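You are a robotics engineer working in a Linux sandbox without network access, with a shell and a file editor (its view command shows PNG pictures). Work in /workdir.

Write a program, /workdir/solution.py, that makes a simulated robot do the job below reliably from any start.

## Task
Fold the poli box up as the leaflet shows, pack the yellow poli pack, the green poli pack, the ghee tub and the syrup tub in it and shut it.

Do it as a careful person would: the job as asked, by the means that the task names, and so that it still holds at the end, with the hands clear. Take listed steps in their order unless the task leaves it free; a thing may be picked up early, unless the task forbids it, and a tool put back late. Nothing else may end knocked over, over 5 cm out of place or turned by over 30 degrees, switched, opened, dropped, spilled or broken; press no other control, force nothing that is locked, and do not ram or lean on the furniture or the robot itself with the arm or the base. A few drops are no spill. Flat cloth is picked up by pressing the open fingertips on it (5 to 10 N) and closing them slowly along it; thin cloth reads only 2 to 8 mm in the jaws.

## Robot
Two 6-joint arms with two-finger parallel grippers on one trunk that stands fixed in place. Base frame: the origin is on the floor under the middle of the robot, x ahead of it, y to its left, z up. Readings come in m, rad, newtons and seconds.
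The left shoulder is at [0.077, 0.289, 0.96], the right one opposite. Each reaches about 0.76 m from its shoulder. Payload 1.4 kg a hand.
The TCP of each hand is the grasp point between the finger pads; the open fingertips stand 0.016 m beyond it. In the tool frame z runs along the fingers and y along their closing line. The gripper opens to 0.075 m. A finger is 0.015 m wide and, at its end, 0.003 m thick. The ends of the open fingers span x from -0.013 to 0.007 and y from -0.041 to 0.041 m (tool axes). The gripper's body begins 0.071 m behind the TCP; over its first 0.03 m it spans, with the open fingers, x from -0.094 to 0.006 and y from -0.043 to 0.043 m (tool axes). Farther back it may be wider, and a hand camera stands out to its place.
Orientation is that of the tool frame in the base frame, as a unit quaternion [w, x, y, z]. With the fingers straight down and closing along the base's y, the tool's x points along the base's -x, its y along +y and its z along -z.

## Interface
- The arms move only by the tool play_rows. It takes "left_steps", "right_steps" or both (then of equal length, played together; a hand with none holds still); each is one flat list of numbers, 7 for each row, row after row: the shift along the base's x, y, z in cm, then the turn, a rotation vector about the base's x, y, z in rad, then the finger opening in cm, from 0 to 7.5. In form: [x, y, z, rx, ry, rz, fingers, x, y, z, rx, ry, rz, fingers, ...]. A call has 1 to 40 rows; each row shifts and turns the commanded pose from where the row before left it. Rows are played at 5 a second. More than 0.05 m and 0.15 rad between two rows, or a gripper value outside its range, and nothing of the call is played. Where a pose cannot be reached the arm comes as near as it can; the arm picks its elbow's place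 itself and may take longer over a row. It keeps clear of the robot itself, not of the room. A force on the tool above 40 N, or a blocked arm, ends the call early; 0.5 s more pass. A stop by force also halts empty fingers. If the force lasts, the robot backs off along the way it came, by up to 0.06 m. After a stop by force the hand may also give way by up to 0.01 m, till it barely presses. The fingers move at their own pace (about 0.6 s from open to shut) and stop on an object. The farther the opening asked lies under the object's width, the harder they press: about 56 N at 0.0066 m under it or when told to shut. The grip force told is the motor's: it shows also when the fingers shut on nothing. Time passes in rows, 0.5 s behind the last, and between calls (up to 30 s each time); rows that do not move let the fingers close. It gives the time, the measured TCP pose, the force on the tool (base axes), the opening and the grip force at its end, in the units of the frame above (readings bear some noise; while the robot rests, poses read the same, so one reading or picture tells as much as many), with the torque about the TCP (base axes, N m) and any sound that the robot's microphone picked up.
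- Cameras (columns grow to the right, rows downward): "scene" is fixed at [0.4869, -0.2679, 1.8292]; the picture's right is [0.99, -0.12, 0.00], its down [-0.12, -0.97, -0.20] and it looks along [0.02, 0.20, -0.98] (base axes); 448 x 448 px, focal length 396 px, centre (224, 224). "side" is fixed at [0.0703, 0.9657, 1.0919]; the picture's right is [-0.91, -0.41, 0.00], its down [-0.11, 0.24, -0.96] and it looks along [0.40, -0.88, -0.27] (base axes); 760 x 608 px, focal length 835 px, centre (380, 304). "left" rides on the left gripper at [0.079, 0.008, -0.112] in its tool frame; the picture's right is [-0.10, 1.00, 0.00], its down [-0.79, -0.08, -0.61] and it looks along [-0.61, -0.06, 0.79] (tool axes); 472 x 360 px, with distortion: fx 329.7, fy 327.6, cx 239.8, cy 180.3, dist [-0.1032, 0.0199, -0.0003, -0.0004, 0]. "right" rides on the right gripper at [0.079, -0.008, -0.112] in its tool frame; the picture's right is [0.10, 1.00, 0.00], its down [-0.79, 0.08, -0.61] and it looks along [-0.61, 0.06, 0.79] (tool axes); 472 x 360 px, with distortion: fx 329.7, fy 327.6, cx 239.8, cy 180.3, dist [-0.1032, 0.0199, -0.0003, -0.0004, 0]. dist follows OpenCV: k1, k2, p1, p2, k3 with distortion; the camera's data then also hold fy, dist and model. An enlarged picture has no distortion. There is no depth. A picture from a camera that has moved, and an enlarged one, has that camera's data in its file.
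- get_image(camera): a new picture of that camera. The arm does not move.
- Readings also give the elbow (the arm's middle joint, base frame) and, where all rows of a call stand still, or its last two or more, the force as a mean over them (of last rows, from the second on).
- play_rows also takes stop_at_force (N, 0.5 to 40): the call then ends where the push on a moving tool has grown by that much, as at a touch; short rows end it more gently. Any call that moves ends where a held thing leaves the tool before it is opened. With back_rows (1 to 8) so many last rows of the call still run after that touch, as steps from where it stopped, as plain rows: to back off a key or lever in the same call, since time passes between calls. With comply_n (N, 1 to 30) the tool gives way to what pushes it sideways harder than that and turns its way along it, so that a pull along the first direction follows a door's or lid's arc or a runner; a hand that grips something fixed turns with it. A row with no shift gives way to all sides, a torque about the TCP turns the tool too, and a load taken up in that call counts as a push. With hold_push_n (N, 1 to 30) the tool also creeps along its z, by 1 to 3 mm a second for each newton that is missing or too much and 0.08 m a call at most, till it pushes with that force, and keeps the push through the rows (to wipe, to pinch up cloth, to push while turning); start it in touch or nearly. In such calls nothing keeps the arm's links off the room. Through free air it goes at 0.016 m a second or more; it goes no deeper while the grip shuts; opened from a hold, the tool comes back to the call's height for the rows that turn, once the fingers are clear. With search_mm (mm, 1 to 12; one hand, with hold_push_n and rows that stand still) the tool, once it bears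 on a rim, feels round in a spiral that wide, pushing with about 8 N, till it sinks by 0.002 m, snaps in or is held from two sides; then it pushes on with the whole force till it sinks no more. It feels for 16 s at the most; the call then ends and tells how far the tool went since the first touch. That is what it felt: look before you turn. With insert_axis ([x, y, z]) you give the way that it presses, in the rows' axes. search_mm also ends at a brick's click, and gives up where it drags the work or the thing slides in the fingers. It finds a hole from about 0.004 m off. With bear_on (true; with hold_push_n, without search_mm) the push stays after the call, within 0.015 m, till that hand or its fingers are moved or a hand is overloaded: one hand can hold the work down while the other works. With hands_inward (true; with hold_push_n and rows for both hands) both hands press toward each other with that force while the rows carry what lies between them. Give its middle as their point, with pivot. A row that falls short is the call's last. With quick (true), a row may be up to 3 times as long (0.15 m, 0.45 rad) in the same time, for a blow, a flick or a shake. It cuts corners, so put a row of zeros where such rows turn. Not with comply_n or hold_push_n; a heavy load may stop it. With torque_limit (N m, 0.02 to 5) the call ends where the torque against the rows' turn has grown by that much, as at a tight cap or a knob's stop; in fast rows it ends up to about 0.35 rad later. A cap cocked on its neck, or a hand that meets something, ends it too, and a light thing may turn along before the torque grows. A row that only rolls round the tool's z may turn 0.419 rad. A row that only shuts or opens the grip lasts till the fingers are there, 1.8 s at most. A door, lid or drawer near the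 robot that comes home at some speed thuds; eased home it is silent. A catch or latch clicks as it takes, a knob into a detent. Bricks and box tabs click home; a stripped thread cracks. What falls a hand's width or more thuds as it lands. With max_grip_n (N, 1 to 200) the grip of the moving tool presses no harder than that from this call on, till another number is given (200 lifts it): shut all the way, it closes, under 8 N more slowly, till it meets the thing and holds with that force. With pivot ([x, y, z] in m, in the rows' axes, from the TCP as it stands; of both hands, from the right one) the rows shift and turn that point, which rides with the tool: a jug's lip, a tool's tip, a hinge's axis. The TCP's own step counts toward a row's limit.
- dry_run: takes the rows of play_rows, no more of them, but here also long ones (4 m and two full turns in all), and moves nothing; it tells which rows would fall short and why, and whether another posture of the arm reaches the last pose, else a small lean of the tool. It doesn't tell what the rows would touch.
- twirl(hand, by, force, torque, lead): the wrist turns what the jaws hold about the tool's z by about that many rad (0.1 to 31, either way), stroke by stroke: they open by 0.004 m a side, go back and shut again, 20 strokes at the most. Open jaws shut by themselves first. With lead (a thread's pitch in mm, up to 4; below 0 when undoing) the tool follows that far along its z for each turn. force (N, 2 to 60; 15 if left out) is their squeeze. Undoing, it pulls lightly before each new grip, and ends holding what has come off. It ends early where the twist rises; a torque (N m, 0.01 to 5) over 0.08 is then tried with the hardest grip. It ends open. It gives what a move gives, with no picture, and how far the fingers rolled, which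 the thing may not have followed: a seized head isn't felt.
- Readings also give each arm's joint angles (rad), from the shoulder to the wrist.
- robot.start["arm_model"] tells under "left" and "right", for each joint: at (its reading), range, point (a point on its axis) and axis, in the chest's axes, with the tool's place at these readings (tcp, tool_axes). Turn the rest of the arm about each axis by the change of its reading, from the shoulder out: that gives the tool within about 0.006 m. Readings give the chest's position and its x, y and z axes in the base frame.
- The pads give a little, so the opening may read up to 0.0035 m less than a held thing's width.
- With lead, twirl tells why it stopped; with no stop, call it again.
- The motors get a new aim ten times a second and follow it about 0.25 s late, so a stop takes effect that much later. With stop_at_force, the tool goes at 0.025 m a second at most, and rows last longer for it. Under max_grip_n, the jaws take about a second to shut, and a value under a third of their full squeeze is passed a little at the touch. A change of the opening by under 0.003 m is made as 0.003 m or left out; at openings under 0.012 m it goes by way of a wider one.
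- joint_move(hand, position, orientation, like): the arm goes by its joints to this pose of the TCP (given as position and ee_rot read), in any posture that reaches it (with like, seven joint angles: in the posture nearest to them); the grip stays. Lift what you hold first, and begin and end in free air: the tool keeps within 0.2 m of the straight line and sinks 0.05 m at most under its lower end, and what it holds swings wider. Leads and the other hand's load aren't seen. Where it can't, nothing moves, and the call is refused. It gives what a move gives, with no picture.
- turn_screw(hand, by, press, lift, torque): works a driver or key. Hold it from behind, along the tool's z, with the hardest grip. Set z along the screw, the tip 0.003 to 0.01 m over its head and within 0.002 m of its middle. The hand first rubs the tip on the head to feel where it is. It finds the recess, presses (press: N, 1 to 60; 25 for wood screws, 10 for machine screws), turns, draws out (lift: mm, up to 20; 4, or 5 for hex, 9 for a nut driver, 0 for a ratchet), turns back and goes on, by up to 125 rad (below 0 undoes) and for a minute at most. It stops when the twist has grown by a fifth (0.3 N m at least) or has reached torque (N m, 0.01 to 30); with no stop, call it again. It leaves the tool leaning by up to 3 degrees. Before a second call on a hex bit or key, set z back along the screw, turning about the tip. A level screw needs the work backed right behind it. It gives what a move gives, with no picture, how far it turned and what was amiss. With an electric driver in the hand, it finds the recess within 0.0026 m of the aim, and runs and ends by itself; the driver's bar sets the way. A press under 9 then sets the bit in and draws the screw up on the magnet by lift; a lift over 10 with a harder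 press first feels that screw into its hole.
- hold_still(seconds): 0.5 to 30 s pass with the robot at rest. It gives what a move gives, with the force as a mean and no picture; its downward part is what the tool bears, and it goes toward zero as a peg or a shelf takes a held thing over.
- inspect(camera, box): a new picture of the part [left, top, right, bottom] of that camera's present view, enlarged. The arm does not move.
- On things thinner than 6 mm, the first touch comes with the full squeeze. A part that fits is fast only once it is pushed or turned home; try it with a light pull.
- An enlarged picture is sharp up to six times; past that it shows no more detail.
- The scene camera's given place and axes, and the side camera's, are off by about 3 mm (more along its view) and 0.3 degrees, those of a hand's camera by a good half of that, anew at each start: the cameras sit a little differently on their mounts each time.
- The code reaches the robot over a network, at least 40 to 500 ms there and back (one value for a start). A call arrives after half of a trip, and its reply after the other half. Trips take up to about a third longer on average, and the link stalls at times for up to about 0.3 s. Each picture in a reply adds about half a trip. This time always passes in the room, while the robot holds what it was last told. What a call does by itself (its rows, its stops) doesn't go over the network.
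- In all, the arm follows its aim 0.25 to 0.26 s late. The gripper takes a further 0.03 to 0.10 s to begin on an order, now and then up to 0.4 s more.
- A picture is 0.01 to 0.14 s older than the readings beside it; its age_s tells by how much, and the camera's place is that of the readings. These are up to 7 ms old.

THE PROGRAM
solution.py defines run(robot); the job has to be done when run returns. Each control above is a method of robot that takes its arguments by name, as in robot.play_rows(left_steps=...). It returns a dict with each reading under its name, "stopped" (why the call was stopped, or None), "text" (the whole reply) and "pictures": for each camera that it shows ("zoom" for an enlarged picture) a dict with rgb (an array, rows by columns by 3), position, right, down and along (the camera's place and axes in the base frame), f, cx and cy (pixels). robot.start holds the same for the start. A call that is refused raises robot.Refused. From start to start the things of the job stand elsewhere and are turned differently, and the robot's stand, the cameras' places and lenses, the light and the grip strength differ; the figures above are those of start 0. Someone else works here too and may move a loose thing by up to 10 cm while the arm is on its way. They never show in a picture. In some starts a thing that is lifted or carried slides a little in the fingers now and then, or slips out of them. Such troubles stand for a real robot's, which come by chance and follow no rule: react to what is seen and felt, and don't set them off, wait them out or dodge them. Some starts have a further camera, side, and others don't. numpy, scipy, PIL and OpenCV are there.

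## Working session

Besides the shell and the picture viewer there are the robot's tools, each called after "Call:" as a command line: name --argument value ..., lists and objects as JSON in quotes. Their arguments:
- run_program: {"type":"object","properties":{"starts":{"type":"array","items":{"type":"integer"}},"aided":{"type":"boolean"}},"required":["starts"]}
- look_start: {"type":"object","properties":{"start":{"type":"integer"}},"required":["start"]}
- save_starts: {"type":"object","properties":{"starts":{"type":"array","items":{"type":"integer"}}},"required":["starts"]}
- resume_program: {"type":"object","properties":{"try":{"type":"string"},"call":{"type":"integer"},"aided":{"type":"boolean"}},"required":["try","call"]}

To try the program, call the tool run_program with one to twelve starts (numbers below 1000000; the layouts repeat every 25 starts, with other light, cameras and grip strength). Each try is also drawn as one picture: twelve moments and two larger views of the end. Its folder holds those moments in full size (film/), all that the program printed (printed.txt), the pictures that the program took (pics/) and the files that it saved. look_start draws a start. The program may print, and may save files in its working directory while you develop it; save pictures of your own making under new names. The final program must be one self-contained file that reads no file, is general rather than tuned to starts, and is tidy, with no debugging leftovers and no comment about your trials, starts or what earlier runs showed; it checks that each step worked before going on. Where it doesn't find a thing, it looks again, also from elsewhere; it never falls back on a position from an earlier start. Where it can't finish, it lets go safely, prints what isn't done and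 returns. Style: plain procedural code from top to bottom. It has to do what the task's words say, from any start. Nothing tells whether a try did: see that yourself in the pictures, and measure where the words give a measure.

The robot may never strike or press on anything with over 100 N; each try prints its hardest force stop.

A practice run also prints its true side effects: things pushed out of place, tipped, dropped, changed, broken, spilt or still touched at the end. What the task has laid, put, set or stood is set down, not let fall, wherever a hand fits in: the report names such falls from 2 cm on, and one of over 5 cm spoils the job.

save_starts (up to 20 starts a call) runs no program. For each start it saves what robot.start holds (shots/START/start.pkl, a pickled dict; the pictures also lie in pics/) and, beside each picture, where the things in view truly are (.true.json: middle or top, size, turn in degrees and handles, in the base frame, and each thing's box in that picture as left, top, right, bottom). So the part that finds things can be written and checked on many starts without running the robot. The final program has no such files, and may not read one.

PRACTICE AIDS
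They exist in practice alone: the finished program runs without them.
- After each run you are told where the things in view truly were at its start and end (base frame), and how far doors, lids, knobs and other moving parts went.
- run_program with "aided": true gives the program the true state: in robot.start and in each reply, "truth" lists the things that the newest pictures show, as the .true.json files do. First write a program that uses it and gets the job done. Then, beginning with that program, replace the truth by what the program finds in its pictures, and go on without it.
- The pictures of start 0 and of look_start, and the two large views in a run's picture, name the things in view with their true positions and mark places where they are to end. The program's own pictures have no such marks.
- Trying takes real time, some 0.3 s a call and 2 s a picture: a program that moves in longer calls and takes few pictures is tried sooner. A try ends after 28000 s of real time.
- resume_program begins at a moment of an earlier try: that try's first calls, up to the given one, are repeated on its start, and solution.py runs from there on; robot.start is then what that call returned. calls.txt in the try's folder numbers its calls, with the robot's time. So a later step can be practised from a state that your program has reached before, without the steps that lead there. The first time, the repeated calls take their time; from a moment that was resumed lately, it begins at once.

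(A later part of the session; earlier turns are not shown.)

```bash
cd /workdir; cat dev/50_fold.py dev/70_run.py dev/90_dbg.py; cat tmp/P; tmp/P runs/103_start123/log.txt | head -60
```

```text
# ---------------------------------------------------------------- folding

TORQUE = 1.6  # what a crease needs to go on folding, N mm for each mm of its length
OVERFOLD = 152.0  # folded this far, a crease comes back to about a right angle


def springs_back_to(angle):
    return max(0.0, 0.62 * (angle - 13))


def on_panel(name, point, angle=None):
    """Where a point of the flat blank is now, or would be with its panel at this angle."""
    point = np.asarray(point, float)
    while name != "base":
        parent, hinge, axis, _ = PANELS[name]
        hinge = np.array([*hinge, CARD / 2])
        point = turn(axis, S["angles"][name] if angle is None else angle) @ (point - hinge) + hinge
        name, angle = parent, None
    return point


def facing(out, flip):
    """Tool axes with the fingers straight down, closing along a direction."""
    return np.array([cross(flip * out, -EZ), flip * out, -EZ]).T


def pad_corner(axes, side, opening):
    """The lowest corner of a finger's pad, in the tool frame."""
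    return np.array([np.clip(-60 * axes[2, 0], -6.3, 6.3), side * opening / 2, TIP])


def holds_at(places, press, push=(0, 0, 0)):
    """A function that gives the options for pressing the blank on the table with shut fingers, at places (cost, x, y)."""
    tilts = ((0, 0), (15, -15), (15, 15), (22, 0), (32, -15), (32, 15), (35, 0), (46, 0))
    costs, heights, leans = (np.array(column) for column in zip(*(
        (tilt / 12 + abs(sway) / 15 + abs(roll) / 60, CARD + 2 + tilt / 15, turn(EY, -tilt) @ turn(EX, sway) @ turn(EZ, roll) @ DOWN)
        for tilt, sway in tilts for roll in (-90, -45, 0, 45, 90))))

    def options():
        found, force = [], box_axes() @ push - EZ * press
        for hand in HANDS:
            for cost, x, y in places:
                axes = turn(EZ, heading(hand, to_world([x, y, 0]))) @ leans
                arms = axes[:, :, 2] * TIP * MM
                poses = zip(to_world([x, y, 0]) + np.outer(heights * MM, EZ) - arms, axes, 0 * costs, np.c_[force + 0 * arms, cross(arms, force)])
                found += [(cost + more, hand, [pose], (press, 0.65, 0)) for more, pose in zip(costs, poses)]
        return found

    return options


def take_hold(hold):
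    _, hand, (pose,), (press, *_) = hold
    loose = (*pose[:3], NO_LOAD)
    travel(hand, displaced(loose, EZ * 0.012), 90, "box")
    move(hand, loose, loaded(pose, -EZ * press), step=4)


def loaded(pose, force):
    """The pose with a force (base frame) at the fingertips."""
    return (*pose[:3], np.r_[force, np.cross(pose[1][:, 2] * TIP * MM, force)])


def work(hand, poses, hold, step=5.0):
    """Move one hand while the other holds the blank down and against its push."""
    path, last = [], S["aim"][hand]
    for pose in poses:
        path += line(last, pose, step)
        last = pose
    held = [loaded(hold[2][0], -hold[3][1] * pose[3][:3] * [1, 1, 0] - EZ * hold[3][0]) for pose in path]
    play({hand: path, hold[1]: held})


def pinch_and_turn(hand, strokes, hold, dwell=0.0):
    come, fold, back, go = strokes
    if hold:
        take_hold(hold)
    travel(hand, come[0], 80, None if hold else "box")
    move(hand, come[1], step=8)
    play({hand: [come[2]] * 4})
    if not 0.8 < gap(hand) < 7:
        raise Setback("the pinch missed")
    move(hand, *fold, step=10)
    if dwell:
        S["reply"] = S["robot"].hold_still(seconds=dwell)
    move(hand, *back, step=10)
    play({hand: [go[0]] * 3})
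    move(hand, go[1], step=12)


def roll_and_hold(hand, strokes, hold):
    """A crease that is held folded for a while springs back less."""
    pinch_and_turn(hand, strokes, hold, 5.0)


def attempt(job, action, expected, good=50):
    """Do a job once, get the hands clear, and see how near the panels have come to the angles that are expected."""
    try:
        (_, hand, _, strokes), hold = ready(job, good)
        action(hand, strokes, hold)
        park(hand)
        park(other(hand))
    except Setback as reason:
        recover(reason)
    look_at("box", expected)


def handiest(names, least, job):
    """One after the other, the panel that is easiest to work on of those that do not yet rest at the least angle."""
    failures = dict.fromkeys(names, 0)
    for tries in range(4 * len(names) + 4):
        left = [name for name in names if S["angles"][name] < least - min(6, 2 * (tries // len(names)))]
        if not left:
            return
        name = max(left, key=lambda name: (-failures[name], plan(*job(name))[0])) if left[1:] else left[0]
        before = S["angles"][name]
        yield name
        failures[name] += S["angles"][name] < before + 15
    raise Trouble("the " + left[0] + " will not stay folded")


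# ---------------------------------------------------------------- the job

def survey():
    """Find the blank, the tray, the goods and what else is on the table, and calibrate the arms and cameras."""
    first = camera_of(S["robot"].start["pictures"]["scene"])
    cams = [dict(first, hidden=robot_mask(first))]
    S["flat edges"], S["edges"] = flat_edges(), box_edges()
    retract()
    for _ in range(4):
        S["scene"] = scene_picture()
        cams.append(S["scene"])
        S["box"] = find_blank(corrected(S["scene"]), TABLE)[0]
        read_room(cams)
        try:
            if calibrate(scene_picture(surroundings("box", 0.01))):
                break
        except Setback as reason:
            print("setback:", reason)
            let_go()
        cams = []
    else:
        raise Trouble("the flat blank cannot be measured")
    read_room([corrected(cam) for cam in cams], look_past_tray())
    look_at("tray")
    S["home"] = S["tray"]
    cam = corrected(scene_picture(surroundings("tray", 0.01)))
    for name in GOODS:
        S["goods"][name] = S["tray"] + [0, 0, 0.004, 0]
        if not measure(name, cam, 0.13, 90):
            look_at(name)


STEPS = {"look round": survey, "fold up the sides": fold_sides, "fold in the ears": fold_ears, "lock the front wall": fold_front,
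         "fold the lid": fold_lid, "pack the goods": pack_goods, "shut the box": shut_box}


def run(robot):
    begin(robot)
    left = list(STEPS)
    try:
        while left:
            STEPS[left[0]]()
            left.pop(0)
    except (Trouble, Setback, robot.Refused) as reason:
        print("Stopped, as", reason, "- not done:", ", ".join(left))
    try:
        let_go()
        if "home" in S:
            tray_home()
    except (Trouble, Setback, robot.Refused) as reason:
        print("Not tidied up:", reason)


import pickle, time, zlib, sys, traceback
np.set_printoptions(precision=1, suppress=True, linewidth=200)
DBG = dict(q=None, truth=[], T={}, n=0, t0=time.time(), keep=True)
class Counter:
    def __init__(s, r, n=0): s.r = r; s.n = n; s.start = getattr(r, "start", None); s.Refused = getattr(r, "Refused", None)
    def __getattr__(s, k):
        def f(**kw):
            s.n += 1
            s.last = getattr(s.r, k)(**kw)
            odd = [l for l in s.last['text'].split('\n') if l and not l.startswith(('left_', 'right_', 'chest', 't:', 'left joints', 'right joints', 'stops so far'))]
            if odd and k in ('play_rows', 'hold_still', 'joint_move'):
                print('   >>', s.n, '/'.join(f.name for f in traceback.extract_stack()[-3:-7:-1]), [l[:150] for l in odd])
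            if s.last.get('pictures'): DBG['truth'] = s.last.get('truth', [])
            return s.last
        return f
def slim(): return {k: v for k, v in S.items() if k != 'robot'}
def save(tag):
    if DBG['keep']: open(f'state_{S["robot"].n}.pkz', 'wb').write(zlib.compress(pickle.dumps((slim(), S['robot'].n)), 1))
    print('@%d %s t=%.0f real=%.0f' % (S['robot'].n, tag, S['reply'].get('t', 0), time.time() - DBG['t0']))
def unz(path): return pickle.loads(zlib.decompress(open(path, 'rb').read()))
def load(robot, path):
    d, n = unz(path); S.update(d); S['robot'] = Counter(robot, n); S['edges'] = box_edges()
AB = lambda n: ''.join(w[0] for w in n.split()).upper()
def ang(A=None): return ' '.join('%s=%.0f' % (AB(k), v) for k, v in (A or S['angles']).items() if abs(v) > .5)
def desc(o):
    if o is None: return None
    p, R = o[2][min(1, len(o[2]) - 1)][:2]; q = inverse(o[1], p, R)[0]
    return '%s c%.0f %s t%d r%d' % (o[1][0], o[0], to_box(p + R[:, 2] * .016).round().astype(int).tolist(), np.degrees(np.arccos(-R[2, 2])), np.degrees(q[5]))
def lag(h):
    p, R = true_pose(h)[:2]; a = S['aim'][h]; B = box_axes()
    return 'lag %s %+.0fd F %s' % (((p + R[:, 2] * .016 - a[0] - a[1][:, 2] * .016) @ B / MM).round().astype(int), np.degrees(rotvec(R @ a[1].T) @ B[:, 0]), (felt(h)[:3] @ B).round().astype(int))
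def bx(b): return np.round(b * [1000, 1000, 0, 57.3])[[0, 1, 3]].astype(int).tolist()
def side(at=(0, 0, 40), size=0.3):
    if 'side' not in S['robot'].start['pictures'] and 'side' not in S: return
    c = camera_of(S.setdefault('side', S['robot'].start['pictures'].get('side'))); P = to_world(at); u = project(c, P); s = size / 2 * c['f'] / ((P - c['position']) @ c['axes'][:, 2])
    H, W = c['rgb'].shape[:2]; s = min(s, H / 2 - 1); u = np.clip(u, s, [W - s, H - s])
    return S['robot'].inspect(camera='side', box=[int(u[0] - s), int(u[1] - s), int(u[0] + s), int(u[1] + s)])
def wrap(name):
    def deco(f):
        old = globals()[name]
        def g(*a, **k): return f(old, *a, **k)
        g.__name__ = name; globals()[name] = g
    return deco
@wrap('track_box')
def _(f, *a): DBG['q'] = f(*a); return DBG['q']
@wrap('locate')
def _(f, *a): r = f(*a); DBG['q'] = r[1]; return r
@wrap('fit_blank')
def _(f, *a): r = f(*a); print('%.2f' % r[2], end=' '); return r
@wrap('solve_calibration')
def _(f):
    r = f()
    if len(r) > 9: DBG['miss'] = np.round(r).astype(int).tolist()
    return r
@wrap('calibrate')
def _(f, *a): r = f(*a); print('\ncal', r, DBG.get('miss'), bx(S['box']), 'z %.1f' % (S['box'][2] * 1000)); return r
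@wrap('measure')
def _(f, name, cam, reach, spin, expected={}):
    start, A = place_of(name).copy(), dict(S['angles']); small = {k: pickle.loads(pickle.dumps(S[k])) for k in ('box', 'angles', 'goods', 'tray', 'paper', 'room', 'cal', 'feet', 'packed')}
    t = time.process_time(); ok = f(name, cam, reach, spin, expected); T = DBG['truth']; p = place_of(name)
    if DBG['keep']: open(f'm_{S["robot"].n}_{AB(name)}.pkz', 'wb').write(zlib.compress(pickle.dumps((small, name, cam, reach, spin, expected, T)), 1))
    s = '    see %s #%d%s%s q%.2f %s d%s' % (AB(name) if name in GOODS else name, S['robot'].n, ' ' + cam['hand'] if 'hand' in cam else '', ' WIDE' * (reach > .1), DBG['q'], '' if ok else 'NO', bx(p - start))
    own = [t for t in T if t['name'] == ('poli box' if name == 'box' else 'poli pack' if 'pack' in name else name)]
    if own:
        t = min(own, key=lambda t: np.linalg.norm(t['centre'][:2] - p[:2])); e = p - np.r_[t['centre'], np.radians(t['yaw'])]
        e[3] = (e[3] + np.pi / 2) % np.pi - np.pi / 2; s += ' err%s' % bx(e) + (' tilt%d' % t['tilt'] if t.get('tilt') else '')
    if name == 'box':
        now = {t['name'][9:]: t['now'] for t in T if 'now' in t}
        s += ' ' + ' '.join('%s=%.0f%s' % (AB(k), v, '(%.0f)' % now[k] if k in now else '') for k, v in S['angles'].items() if k in expected or abs(v - A[k]) > 3 or abs(v - now.get(k, v)) > 4)
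    print(s); return ok
@wrap('ready')
def _(f, *a): t = time.process_time(); w, h = f(*a); print('  ready', bx(S['box']), 'merit %.0f' % DBG['m'], desc(w), desc(h), 'cpu %.0f' % (time.process_time() - t)); return w, h
@wrap('plan')
def _(f, *a): r = f(*a); DBG['m'] = r[0]; return r
@wrap('attempt')
def _(f, job, action, expected, *a): print(action.__name__, ang(expected) if expected else ''); f(job, action, expected, *a); save('done')
@wrap('slide')
def _(f, name, path): print('  slide', name, bx(S[name]), '->', None if path is None else bx(path[-1])); f(name, path)
@wrap('pack_one')
def _(f, name, pick, place): print('pack', name, desc(pick), desc(place), pick[3], place[3]); f(name, pick, place)
for _k, _f in list(STEPS.items()):
    def _g(_f=_f, _k=_k): print('==', _k); globals()[_f.__name__](); save('stage ' + _k)
    STEPS[_k] = _g
_run = run
@wrap('move')
def _(f, hand, *a, **k):
    if DBG['keep'] and sys._getframe(2).f_code.co_name == 'drag' and len(a) > 2 and a[0][3].any():
        f(hand, *a[:-2], **k); print('      drag', lag(hand)); a = a[-2:]
    f(hand, *a, **k)
@wrap('work')
def _(f, hand, *a): f(hand, *a); print('      work', lag(hand)) if 'sent' in S and DBG['keep'] else 0
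def run(robot):
    sys.stdout = open('log.txt', 'w', buffering=1)
    try: _run(Counter(robot))
    except Exception: traceback.print_exc(file=sys.stdout)
    print('END', S['robot'].n, 'real %.0f' % (time.time() - DBG['t0']), ang())
def resume(robot, path, first, last=None):
    sys.stdout = open('log.txt', 'w', buffering=1)
    load(robot, path); names = list(STEPS)
    try:
        for k in names[first:last]: STEPS[k]()
        if last is None: let_go(); tray_home()
    except Exception: traceback.print_exc(file=sys.stdout)
    print('END', S['robot'].n, ang())
def peek(tag, *hands):
    r = S['reply']; now = {}
    for h in hands:
        T = S['robot'].get_image(camera=h).get('truth', []); now.update({t['name'][9:]: t['now'] for t in T if 'now' in t})
        b = [t for t in T if t['name'] == 'poli box']
        if b: now['box'] = (to_box(np.array(b[0]['centre'])).round().astype(int).tolist(), round((b[0]['yaw'] - np.degrees(S['box'][3]) + 90) % 180 - 90), b[0].get('tilt', 0))
    print('  peek', tag, '#%d' % S['robot'].n, ' '.join('%s gap %.1f f %.0f %s' % (h[0], gap(h), r[h + '_finger_force'], lag(h)) for h in hands), '|', ' '.join('%s=%s' % (AB(k), round(v) if k != 'box' else v) for k, v in now.items()))
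#!/bin/bash
grep -v 'hardest press\|work lag' $1 | sed 's/ [LR][FB]E=[0-9]*//g; s/ \(WT\|IW\|FW\|LS\|RS\|LLW\|RLW\)=[0-9]*//g; s/gap [0-9.]* f [0-9]* //g; s/  */ /g' | cut -c1-200
shut_lid BW=88 L=93 LF=87
 slide tray [399, 2, 146] -> [659, -278, 126]
 see tray #440 q1.00 d[12, 13, 0]
 slide box [534, 168, 58] -> [414, 228, 148]
 see box #450 q0.98 d[7, -8, 0] err[-1, 1, 0] 
 ready [421, 220, 148] merit 46 l c2 [-30, 125, 197] t10 r5 r c3 [0, 103, 38] t26 r-80 cpu 9
 peek start #454 l lag [3 2 2] -1d F [ 0 -2 0] | LF=46 L=12 BW=32 B=([-1, 1, 1], 0, 0)
 peek draw #456 l lag [-1 -1 0] -0d F [ 8 -3 -3] | LF=46 L=14 BW=45 B=([-1, 1, 1], 0, 0)
 peek draw #458 l lag [-1 0 -1] -0d F [ 0 -1 1] | LF=46 L=21 BW=71 B=([-1, 1, 1], 0, 0)
 peek draw #460 l lag [-2 3 1] +0d F [ 6 0 -3] | LF=46 L=32 BW=90 B=([-1, 1, 1], 0, 0)
 peek draw #462 l lag [0 2 2] -0d F [-8 -5 1] | LF=46 L=65 B=([-1, 1, 1], 0, 0)
 peek #468 l lag [-2 1 -1] -0d F [ 0 -1 -1] r lag [-1 0 2] -0d F [ 2 -8 0] | BW=90 LF=46 L=69 B=([-1, 1, 1], 0, 0)
 peek #471 l lag [ 0 2 -1] -0d F [-4 -3 1] r lag [-1 0 1] +0d F [ 1 -3 0] | BW=90 LF=46 L=70 B=([-1, 1, 1], 0, 0)
 peek #474 l lag [0 2 2] -0d F [-7 -3 0] r lag [-1 -1 2] -0d F [ 2 -8 0] | BW=90 LF=49 L=71 B=([-1, 1, 1], 0, 0)
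 peek #477 l lag [0 1 0] -0d F [-1 1 -1] r lag [1 0 1] -0d F [ 3 -14 0] | BW=90 LF=60 L=72 B=([-1, 1, 1], 0, 0)
 peek #480 l lag [-1 1 1] +0d F [-2 1 -2] r lag [0 0 1] -0d F [ 4 -19 1] | BW=90 LF=76 L=72 B=([-1, 1, 1], 0, 0)
 peek #483 l lag [-3 4 -6] +0d F [-4 1 0] r lag [1 0 0] +0d F [ 3 -16 0] | BW=90 LF=101 L=73 B=([-1, 1, 1], -1, 0)
 peek #486 l lag [-8 3 -1] +0d F [-6 2 -1] r lag [ 4 -2 -1] -0d F [ 3 -18 1] | BW=90 LF=112 L=72 B=([-3, 0, 1], -3, 0)
 peek #489 l lag [-9 2 1] -0d F [-5 5 -2] r lag [ 4 -1 1] -0d F [ 4 -24 0] | BW=90 LF=114 L=72 B=([-3, 0, 1], -3, 0)
 peek #492 l lag [-9 2 2] -1d F [-1 5 -3] r lag [ 3 -1 0] -0d F [ 3 -22 1] | BW=90 LF=114 L=76 B=([-3, 0, 1], -3, 0)
 peek #495 l lag [-8 1 0] -1d F [ 3 6 -3] r lag [ 2 -1 -1] -0d F [ 5 -25 1] | BW=90 LF=114 L=80 B=([-2, -1, 1], -3, 0)
 peek #498 l lag [15 5 2] +1d F [ 1 2 -1] r lag [ 6 -4 0] -1d F [ 1 -11 0] | BW=90 LF=121 L=76 B=([7, -3, 1], 0, 0)
 peek #501 l lag [18 7 3] +1d F [-4 -3 0] r lag [ 2 -2 1] -0d F [ 2 -9 0] | BW=89 LF=112 L=75 B=([7, -3, 1], 0, 0)
 peek #504 l lag [ 9 12 1] +2d F [-9 -7 1] r lag [-1 0 -1] +0d F [ 3 -10 0] | BW=90 LF=105 L=74 B=([1, -9, 1], 0, 0)
 peek #507 l lag [ 8 11 3] +1d F [-7 -6 -3] r lag [-1 2 -2] +0d F [ 4 -13 1] | BW=90 LF=93 L=77 B=([1, -10, 1], 0, 0)
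 peek #510 l lag [ 8 13 11] +2d F [ -3 -4 -10] r lag [-2 5 -5] +1d F [ 5 -20 2] | BW=88 LF=90 L=79 B=([1, -10, 1], 0, 0)
 peek #513 l lag [ 8 15 19] +3d F [ -5 -4 -15] r lag [-2 2 -1] +0d F [ 5 -18 1] | BW=86 LF=88 L=82 B=([1, -10, 1], 0, 0)
 peek #517 l lag [-1 4 -4] +0d F [ 0 -2 0] r lag [-2 3 -3] +0d F [ 6 -22 1] | BW=86 LF=68 L=72 B=([1, -10, 1], 0, 0)
 peek #520 l lag [-2 3 1] -0d F [ 0 -1 -1] r lag [-1 -1 1] -0d F [ 5 -18 1] | BW=85 LF=68 L=74 B=([1, -10, 1], 0, 0)
 peek #523 l lag [0 2 2] -0d F [-8 -4 0] r lag [-2 -3 0] -1d F [ 6 -20 1] | BW=85 LF=68 L=74 B=([1, -10, 1], 0, 0)
 peek #526 l lag [-1 3 1] -0d F [-4 -2 -1] r lag [ 0 -9 3] -2d F [ 5 -19 1] | BW=85 LF=83 L=75 B=([1, -10, 1], 0, 0)
 peek #529 l lag [-1 5 -1] +0d F [-4 -1 -1] r lag [ 0 -9 4] -3d F [ 5 -21 1] | BW=86 LF=101 L=76 B=([1, -10, 1], 0, 0)
 peek #532 l lag [-2 2 -5] +0d F [-4 1 -1] r lag [ 0 -9 4] -3d F [ 7 -30 1] | BW=86 LF=113 L=78 B=([1, -10, 1], 0, 0)
 peek #535 l lag [-7 -2 -2] -1d F [-3 4 -2] r lag [ 1 -5 3] -2d F [ 6 -28 1] | BW=86 LF=112 L=77 B=([-1, -7, 1], -2, 0)
 peek #538 l lag [-8 -3 0] -1d F [-2 7 -2] r lag [ 2 -4 3] -1d F [ 4 -23 0] | BW=86 LF=114 L=77 B=([-1, -7, 1], -2, 0)
 peek #541 l lag [-8 -3 2] -1d F [ 3 9 -3] r lag [ 3 -5 5] -1d F [ 5 -28 0] | BW=86 LF=114 L=80 B=([-1, -6, 1], -2, 0)
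 peek #544 l lag [-8 -2 1] -1d F [-2 5 -2] r lag [ 2 -5 3] -2d F [ 7 -33 1] | BW=87 LF=114 L=84 B=([-1, -6, 1], -3, 0)
 peek #547 l lag [15 5 4] +0d F [-4 0 0] r lag [ 5 -4 4] -1d F [ 4 -23 0] | BW=86 LF=121 L=80 B=([8, -5, 1], 0, 0)
 peek #550 l lag [16 5 2] +1d F [-1 -1 -1] r lag [-1 0 3] -0d F [ 4 -14 0] | BW=86 LF=106 L=79 B=([8, -4, 1], 0, 0)
 peek #553 l lag [11 14 0] +3d F [-8 -6 1] r lag [0 0 3] -0d F [ 4 -14 0] | BW=86 LF=96 L=79 B=([8, -4, 1], 0, 0)
 peek #556 l lag [10 13 3] +3d F [-5 -4 -4] r lag [0 2 0] -0d F [ 6 -22 1] | BW=88 LF=87 L=79 B=([7, -5, 1], 0, 0)
 peek #559 l lag [10 16 11] +4d F [ 5 1 -12] r lag [ 0 3 -1] +0d F [ 6 -25 1] | BW=86 LF=85 L=81 B=([7, -5, 1], 0, 0)
 peek #562 l lag [10 18 20] +3d F [ -2 -3 -16] r lag [-1 1 0] -1d F [ 7 -27 1] | BW=86 LF=85 L=81 B=([7, -5, 1], 0, 0)
 peek #566 l lag [-1 4 -3] +0d F [ 2 -1 0] r lag [-1 3 -1] +0d F [ 6 -22 1] | BW=85 LF=69 L=73 B=([7, -5, 1], 0, 0)
 peek #569 l lag [-2 2 0] -0d F [ 2 -1 -1] r lag [-1 2 -1] -0d F [ 6 -23 1] | BW=85 LF=69 L=74 B=([7, -5, 1], 0, 0)
 peek #572 l lag [-1 3 2] +0d F [-5 -3 0] r lag [ 0 -2 1] -1d F [ 5 -21 1] | BW=85 LF=69 L=73 B=([7, -5, 1], 0, 0)
 peek #575 l lag [-1 2 1] -0d F [-3 -1 -1] r lag [ 0 -5 2] -2d F [ 6 -25 1] | BW=85 LF=80 L=75 B=([7, -5, 1], 0, 0)
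 peek #578 l lag [-1 6 -3] +1d F [ 0 1 -1] r lag [ 1 -5 2] -2d F [ 6 -25 1] | BW=85 LF=97 L=76 B=([7, -5, 1], 0, 0)
 peek #581 l lag [-2 5 -6] +1d F [-3 0 0] r lag [ 0 -5 3] -2d F [ 7 -29 1] | BW=86 LF=114 L=76 B=([7, -5, 1], 0, 0)
 peek #584 l lag [-4 0 -1] -0d F [-4 4 -1] r lag [ 2 -4 2] -1d F [ 5 -24 1] | BW=86 LF=116 L=76 B=([7, -5, 1], -1, 0)
 peek #587 l lag [-7 0 1] -0d F [ 0 6 -3] r lag [ 4 -3 1] -1d F [ 5 -28 1] | BW=85 LF=116 L=75 B=([6, -4, 1], -2, 0)
 peek #590 l lag [-6 0 2] -1d F [-2 4 -2] r lag [ 4 -4 0] -1d F [ 6 -31 1] | BW=86 LF=117 L=79 B=([8, -4, 1], -3, 0)
 peek #593 l lag [-6 0 0] -1d F [-5 2 -1] r lag [ 5 -5 1] -1d F [ 6 -32 1] | BW=86 LF=116 L=83 B=([8, -4, 1], -3, 0)
 peek #596 l lag [7 2 1] -0d F [-5 -2 1] r lag [ 5 -6 2] -2d F [ 7 -31 1] | BW=86 LF=118 L=80 B=([11, -4, 1], -1, 0)
 peek #599 l lag [12 7 3] +1d F [ 0 -2 -1] r lag [ 2 -1 4] -1d F [ 4 -19 0] | BW=86 LF=112 L=78 B=([11, -4, 1], -1, 0)
 peek #602 l lag [10 12 -1] +2d F [-3 -4 0] r lag [2 0 4] -1d F [ 4 -20 0] | BW=90 LF=104 L=74 B=([12, -5, 1], -1, 0)
 peek #605 l lag [ 9 11 3] +1d F [-1 -4 -4] r lag [1 4 0] +0d F [ 5 -22 0] | BW=90 LF=93 L=77 B=([12, -5, 1], -1, 0)
 peek #608 l lag [ 8 14 11] +3d F [ 12 3 -13] r lag [0 4 0] +0d F [ 6 -25 1] | BW=86 LF=88 L=82 B=([12, -5, 1], -1, 0)
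 peek #611 l lag [ 9 16 19] +3d F [ 3 -1 -16] r lag [0 2 0] -0d F [ 7 -26 1] | BW=86 LF=88 L=82 B=([12, -5, 1], -1, 0)
 peek #615 l lag [-2 1 -1] -0d F [ 2 -1 -1] r lag [-1 4 -4] +0d F [ 6 -22 1] | BW=86 LF=88 L=82 B=([11, -6, 1], -1, 0)
```

```bash
cd /workdir; for r in 094 095 096 097; do ls -d runs/${r}_*; tmp/P runs/${r}_*/log.txt | grep -v draw | head -28 | cut -c1-150; done
```

```text
runs/094_start101
shut_lid BW=88 L=93 LF=87
 ready [451, -16, 35] merit 46 r c12 [-30, 127, 190] t20 r15 l c12 [-30, 103, 38] t29 r81 cpu 5
 peek #444 r lag [-1 1 -4] +0d F [ 4 -1 1] l lag [ 1 -1 2] +0d F [-3 3 -1] | BW=90 LF=46 L=73 B=([1, 0, 1], 0, 0)
 peek #447 r lag [-3 -5 -6] -2d F [ 2 -1 2] l lag [ 1 -2 1] -0d F [-3 3 0] | BW=90 LF=46 L=75 B=([1, 0, 1], 0, 0)
 peek #450 r lag [ 8 17 0] +5d F [8 1 1] l lag [-1 0 1] +0d F [-3 1 0] | BW=88 LF=84 L=77 B=([6, 2, 1], 3, 0)
 peek #453 r lag [-63 -48 -9] -18d F [ 6 -2 1] l lag [ 16 -33 12] -7d F [-3 3 1] | BW=90 LF=46 L=84 B=([-14, -31, 1], -11, 0)
 peek #456 r lag [ 37 104 40] +24d F [ 4 -2 2] l lag [ -9 -21 15] -5d F [-3 2 0] | BW=82 L=62 LF=46 B=([-11, -29, 1], -9, 0)
 peek #459 r lag [-62 -62 -1] -22d F [ 3 -2 1] l lag [ 19 -60 30] -14d F [-2 4 1] | BW=90 L=84 LF=45 B=([-13, -32, 1], -9, 0)
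 peek #462 r lag [ 31 107 33] +23d F [ 9 -2 2] l lag [ -3 -42 31] -11d F [-5 2 -2] | L=79 BW=86 LF=45 B=([-2, 5, 1], -13, 0)
 peek #465 r lag [-40 -36 -4] -16d F [ 7 -2 1] l lag [ 25 -73 41] -17d F [-3 5 0] | L=87 LF=32 BW=90 B=([-9, -7, 1], -12, 0)
 peek #468 r lag [ 25 104 39] +23d F [3 0 2] l lag [ -6 -43 31] -11d F [-5 2 -1] | LF=38 L=88 BW=87 B=([54, 99, 1], -10, 0)
 peek #471 r lag [-59 -86 0] -17d F [-1 -1 2] l lag [ 4 -41 25] -10d F [-1 5 -1] | L=88 LF=32 BW=89 B=([54, 99, 1], -10, 0)
 peek #474 r lag [-40 -62 -1] -17d F [ 1 0 -1] l lag [ 5 -31 24] -8d F [-3 6 -3] | L=90 LF=26 BW=87 B=([54, 100, 1], -10, 0)
 peek #477 r lag [-35 -32 -18] -9d F [ 3 -1 1] l lag [ 5 -29 24] -7d F [-2 6 -4] | L=90 LF=26 BW=87 B=([54, 100, 1], -10, 0)
 peek #480 r lag [-36 -19 -28] -5d F [5 0 1] l lag [ 4 -28 24] -7d F [-2 6 -4] | L=90 LF=26 BW=87 B=([54, 100, 1], -10, 0)
 see box #485 q0.48 NO d[0, 0, 0] err[19, -119, 13] BW=33 L=10 LF=46(36)
 see box #486 WIDE q0.81 d[-20, 118, -13] err[-1, 0, 0] BW=55 L=57 LF=36(36)
 see box #487 q0.87 d[0, 0, 0] err[-1, 0, 0] BW=55 L=57 LF=34(36)
@487 done t=1673 real=152
runs/095_start101
shut_lid BW=88 L=93 LF=87
 ready [451, -16, 35] merit 46 r c12 [-30, 127, 190] t20 r15 l c12 [-30, 103, 38] t29 r81 cpu 4
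 peek #444 r lag [-1 1 -4] +0d F [ 4 -2 1] l lag [-1 -1 2] +0d F [-1 2 -1] | BW=90 LF=46 L=73 B=([1, 0, 1], 0, 0)
 peek #447 r lag [ 0 1 -2] -0d F [ 0 -1 1] l lag [-1 -2 2] -0d F [-2 2 -1] | BW=90 LF=46 L=73 B=([1, 0, 1], 0, 0)
 peek #450 r lag [-2 5 -1] +1d F [5 1 1] l lag [-2 -2 2] -0d F [-1 -1 -1] | BW=90 LF=69 L=72 B=([1, 0, 1], 0, 0)
 peek #453 r lag [-2 9 -3] +1d F [5 2 1] l lag [-2 -3 2] -0d F [-2 -2 0] | BW=90 LF=99 L=73 B=([1, -2, 1], 0, 0)
 peek #456 r lag [-2 8 -3] +1d F [3 4 0] l lag [-2 -4 3] -0d F [-2 -4 0] | BW=90 LF=116 L=74 B=([1, -4, 1], 0, 0)
 peek #459 r lag [-2 0 -2] -0d F [ 3 8 -1] l lag [-3 -3 2] -0d F [-3 -5 0] | BW=90 LF=115 L=74 B=([1, -4, 1], 0, 0)
 peek #462 r lag [-1 0 -1] +0d F [ 8 10 -1] l lag [-3 -2 2] -0d F [-2 -8 0] | BW=90 LF=116 L=73 B=([1, -4, 1], 0, 0)
 peek #465 r lag [-1 -1 4] -1d F [ 8 8 -2] l lag [-4 -2 2] -0d F [-5 -7 0] | BW=89 LF=116 L=78 B=([1, -4, 1], 0, 0)
 peek #468 r lag [-1 2 2] -0d F [ 5 9 -2] l lag [-7 -1 2] +0d F [-5 -7 0] | BW=87 LF=117 L=85 B=([-1, -4, 1], 1, 0)
 peek #471 r lag [ 1 11 6] +4d F [ 2 4 -5] l lag [-13 -2 3] -0d F [-4 2 0] | BW=86 LF=116 L=82 B=([1, -1, 1], 2, 0)
 peek #474 r lag [ 1 28 6] +8d F [ 2 -1 -5] l lag [-14 5 3] +1d F [-3 4 0] | BW=90 LF=116 L=76 B=([1, -2, 1], 3, 0)
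 peek #477 r lag [ 3 33 11] +10d F [ 0 0 -10] l lag [-10 3 2] +1d F [-3 4 0] | BW=89 LF=116 L=78 B=([1, -3, 1], 3, 0)
 peek #480 r lag [ 3 34 17] +11d F [ 4 0 -14] l lag [-5 1 2] +1d F [-5 5 0] | BW=86 LF=116 L=82 B=([1, -3, 1], 3, 0)
 peek #483 r lag [-3 1 -6] +0d F [2 0 1] l lag [-3 0 0] +0d F [-2 4 1] | BW=86 LF=88 L=82 B=([-1, -8, 1], 2, 0)
 peek #486 r lag [-1 4 -4] +0d F [ 1 -1 2] l lag [-1 -3 1] -0d F [-5 6 0] | BW=86 LF=88 L=82 B=([-1, -8, 1], 2, 0)
 peek #489 r lag [-2 10 0] +2d F [2 0 1] l lag [ 1 -8 2] -1d F [-3 2 1] | BW=86 LF=88 L=81 B=([0, -9, 1], 2, 0)
 peek #492 r lag [-2 3 3] -0d F [ 3 3 -2] l lag [ 0 -7 2] -1d F [-3 0 1] | BW=86 LF=88 L=82 B=([0, -9, 1], 2, 0)
 peek #495 r lag [-1 -3 4] -1d F [ 6 5 -4] l lag [ 0 -7 2] -1d F [-3 -1 1] | BW=86 LF=105 L=82 B=([0, -9, 1], 2, 0)
 peek #498 r lag [ 0 -5 -6] -1d F [ 6 8 -2] l lag [-5 -3 2] -0d F [-4 -3 0] | BW=87 LF=104 L=85 B=([-3, -2, 1], 4, 0)
 peek #501 r lag [-1 -7 -6] -1d F [ 6 11 0] l lag [-7 1 2] +0d F [-4 -7 0] | BW=87 LF=104 L=85 B=([-3, 0, 1], 4, 0)
 peek #504 r lag [ 0 -5 -1] -1d F [ 5 10 0] l lag [-8 2 2] +0d F [-4 -9 0] | BW=87 LF=105 L=87 B=([-3, 1, 1], 4, 0)
 peek #507 r lag [0 0 0] -0d F [ 5 10 0] l lag [-14 5 3] +1d F [-5 -8 0] | BW=87 LF=105 L=91 B=([-6, 5, 2], 6, 0)
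 peek #510 r lag [ 0 7 -7] +2d F [2 4 2] l lag [-15 5 2] +1d F [-6 2 0] | BW=87 LF=99 L=91 B=([-7, 8, 1], 7, 0)
 peek #513 r lag [ -5 16 -10] +3d F [ 0 -1 0] l lag [-12 3 3] +1d F [-4 5 0] | BW=87 LF=89 L=90 B=([-9, -4, 1], 6, 0)
 peek #516 r lag [-5 16 -8] +3d F [-1 -2 -3] l lag [-8 2 1] +1d F [-3 4 0] | BW=87 LF=87 L=93 B=([-10, -5, 1], 6, 0)
 peek #519 r lag [-6 16 -3] +2d F [ 6 -4 -7] l lag [-4 -1 1] +0d F [-3 5 1] | BW=88 LF=85 L=95 B=([-10, -5, 1], 6, 0)
runs/096_start101
shut_lid BW=88 L=93 LF=87
 slide box [451, -16, 35] -> [471, -16, 45]
 see box #444 q0.96 d[2, -1, 0] err[-1, 0, 0] 
 ready [473, -16, 45] merit 38 r c10 [0, 123, 197] t21 r3 l c4 [0, 103, 38] t26 r90 cpu 7
 peek #454 r lag [-1 0 -1] +0d F [ 1 -1 0] l lag [0 1 0] +1d F [-3 4 0] | LF=46 BW=90 L=72 B=([1, 0, 1], 0, 0)
 peek #457 r lag [-1 0 -5] -0d F [ 9 -4 3] l lag [1 0 0] +0d F [-2 2 0] | LF=46 BW=90 L=75 B=([1, 0, 1], 0, 0)
 peek #460 r lag [-1 2 -3] -0d F [ 7 -2 2] l lag [ 0 -1 0] -0d F [ 1 -3 0] | BW=90 LF=60 L=75 B=([1, 0, 1], 0, 0)
 peek #463 r lag [-1 2 -1] -0d F [ 1 3 -1] l lag [-1 -1 0] -0d F [ 0 -3 0] | BW=90 LF=75 L=75 B=([1, 0, 1], 0, 0)
 peek #466 r lag [-1 2 -3] +0d F [ 0 4 -1] l lag [-1 0 -1] +0d F [ 0 -3 1] | BW=90 LF=93 L=75 B=([1, 0, 1], 0, 0)
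 peek #469 r lag [-1 2 -2] +1d F [-4 8 -2] l lag [-1 0 0] +0d F [ 0 -5 1] | BW=90 LF=110 L=74 B=([1, 0, 1], 0, 0)
 peek #472 r lag [-1 1 0] +0d F [ 1 8 -2] l lag [-2 1 -1] +0d F [ 0 -7 1] | BW=90 LF=111 L=74 B=([1, 0, 1], 0, 0)
 peek #475 r lag [-2 1 1] -0d F [-2 9 -2] l lag [-2 2 -1] +1d F [-1 -7 1] | BW=90 LF=112 L=78 B=([1, 0, 1], 0, 0)
 peek #478 r lag [-1 2 2] -0d F [ 7 4 -1] l lag [-2 1 -2] +0d F [-1 -6 1] | BW=90 LF=111 L=82 B=([1, 0, 1], 0, 0)
 peek #481 r lag [-2 3 0] +2d F [ 3 4 -2] l lag [-1 -1 -1] +0d F [-2 -1 1] | BW=90 LF=111 L=82 B=([1, 0, 1], 0, 0)
 peek #484 r lag [-1 9 11] +3d F [-2 5 -8] l lag [ 0 3 -1] +1d F [-1 -1 0] | BW=86 LF=111 L=80 B=([1, 0, 1], 0, 0)
 peek #487 r lag [-3 15 9] +4d F [ 3 -2 -8] l lag [-1 3 -1] +1d F [-1 2 0] | BW=90 LF=111 L=75 B=([1, 0, 1], 0, 0)
 peek #490 r lag [ 0 27 7] +5d F [ 3 -5 -9] l lag [-1 3 -1] +1d F [-1 1 0] | BW=90 LF=111 L=77 B=([3, -3, 1], 1, 0)
 peek #493 r lag [ 0 28 12] +6d F [ 9 -6 -10] l lag [-1 3 -1] +1d F [-1 1 0] | BW=90 LF=110 L=76 B=([3, -3, 1], 1, 0)
 peek #496 r lag [ 1 31 16] +9d F [ 4 -2 -14] l lag [-1 2 -1] +1d F [-1 1 0] | BW=86 LF=110 L=83 B=([3, -3, 1], 1, 0)
 peek #499 r lag [-1 -4 -4] -1d F [-3 1 0] l lag [-1 2 -1] +1d F [-1 1 0] | BW=87 LF=90 L=88 B=([3, -4, 1], 1, 0)
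 peek #502 r lag [-2 3 -6] +0d F [ 0 -1 1] l lag [-1 1 -1] +0d F [-1 2 0] | BW=87 LF=90 L=88 B=([3, -4, 1], 1, 0)
 peek #505 r lag [-2 15 -4] +3d F [ 2 -2 2] l lag [ 0 -3 1] -1d F [-1 0 0] | BW=87 LF=90 L=88 B=([3, -4, 1], 1, 0)
 peek #508 r lag [-5 17 -5] +3d F [ 2 -1 2] l lag [ 2 -10 2] -2d F [ 0 -1 1] | BW=87 L=88 LF=90 B=([3, -12, 1], 0, 0)
 peek #511 r lag [-5 21 -6] +3d F [-3 1 1] l lag [ 4 -17 4] -4d F [-1 -1 1] | BW=87 L=88 LF=90 B=([4, -20, 1], -1, 0)
 peek #514 r lag [-6 26 -7] +3d F [-2 0 1] l lag [ 7 -31 10] -7d F [ 1 -2 1] | L=88 BW=87 LF=90 B=([6, -32, 1], -1, 0)
 peek #517 r lag [-4 29 -5] +3d F [ 3 -1 1] l lag [ 9 -42 16] -10d F [ 0 -1 1] | L=88 BW=87 LF=90 B=([5, -37, 1], -2, 0)
 peek #520 r lag [ 3 20 3] +1d F [ 1 0 -1] l lag [ 12 -51 22] -12d F [-1 2 1] | L=88 BW=87 LF=90 B=([5, -37, 1], -2, 0)
 peek #523 r lag [ 2 17 2] +1d F [ 1 -1 -1] l lag [ 12 -51 22] -12d F [-1 2 1] | L=94 BW=88 LF=86 B=([5, -37, 1], -2, 0)
runs/097_start101
shut_lid BW=88 L=93 LF=87
 slide box [451, -16, 35] -> [471, -16, 45]
 see box #444 q0.95 d[1, 0, -1] err[0, 0, 0] 
 ready [473, -15, 44] merit 37 r c10 [0, 131, 189] t20 r4 l c4 [0, 103, 38] t26 r90 cpu 8
 peek #454 r lag [-1 2 -3] +1d F [ 8 -4 2] l lag [1 0 2] +0d F [-2 2 -1] | LF=46 BW=90 L=70 B=([1, -1, 1], 0, 0)
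 peek #457 r lag [-2 0 -5] -0d F [11 -5 3] l lag [ 1 -2 1] -0d F [-1 1 0] | LF=46 BW=90 L=74 B=([1, -1, 1], 0, 0)
 peek #460 r lag [-2 2 0] +0d F [ 7 -1 1] l lag [-1 -1 1] +0d F [-1 1 0] | BW=90 LF=62 L=73 B=([0, 0, 1], 0, 0)
 peek #463 r lag [-2 1 -4] -0d F [12 -1 3] l lag [-1 -1 0] +0d F [ 0 -1 0] | BW=90 LF=75 L=74 B=([0, 0, 1], 0, 0)
 peek #466 r lag [-2 3 -3] +0d F [9 1 1] l lag [-1 0 1] +0d F [-1 -3 0] | BW=90 LF=96 L=75 B=([0, 0, 1], 0, 0)
 peek #469 r lag [-1 2 -1] +0d F [10 4 0] l lag [-2 1 1] +0d F [-2 -3 0] | BW=90 LF=110 L=74 B=([1, -1, 1], 0, 0)
 peek #472 r lag [-1 1 0] -0d F [ 8 7 -1] l lag [-2 2 0] +1d F [-1 -7 0] | BW=90 LF=111 L=74 B=([1, -1, 1], 0, 0)
 peek #475 r lag [-1 1 1] -1d F [ 7 6 -1] l lag [-1 3 0] +1d F [-1 -7 0] | BW=90 LF=112 L=78 B=([1, -1, 1], 0, 0)
 peek #478 r lag [-2 3 1] -0d F [ 9 5 -1] l lag [-2 2 0] +1d F [-1 -6 0] | BW=90 LF=112 L=83 B=([1, -1, 1], 0, 0)
 peek #481 r lag [-2 2 0] -0d F [ 5 6 -1] l lag [-1 1 0] +0d F [-1 -5 0] | BW=90 LF=111 L=83 B=([1, -1, 1], 0, 0)
 peek #484 r lag [-1 2 2] +0d F [0 4 0] l lag [0 0 1] +0d F [-2 -1 0] | BW=89 LF=112 L=83 B=([1, -1, 1], 0, 0)
 peek #487 r lag [4 1 1] -0d F [ 5 -1 1] l lag [0 2 1] +0d F [-1 1 0] | BW=86 LF=91 L=83 B=([1, -1, 1], 1, 0)
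 peek #490 r lag [ 5 13 -1] +2d F [ 8 -4 2] l lag [-1 2 0] +0d F [-1 1 0] | BW=86 LF=91 L=83 B=([1, -1, 1], 1, 0)
 peek #493 r lag [ 2 7 -4] +0d F [10 -5 2] l lag [-1 2 0] +0d F [-1 2 0] | BW=87 LF=90 L=88 B=([1, -1, 1], 1, 0)
 peek #496 r lag [ -5 1 -10] -1d F [ 5 -3 -2] l lag [-2 2 0] +0d F [0 1 0] | BW=88 LF=86 L=94 B=([1, -1, 1], 1, 0)
 peek #499 r lag [-5 2 -2] -0d F [ 6 -3 -7] l lag [-1 0 1] +0d F [-1 2 0] | BW=88 LF=85 L=95 B=([1, -1, 1], 1, 0)
 see box #504 q0.94 d[0, 0, 0] err[-1, 0, -1] BW=87 L=96 LF=87
@504 done t=1696 real=103
```

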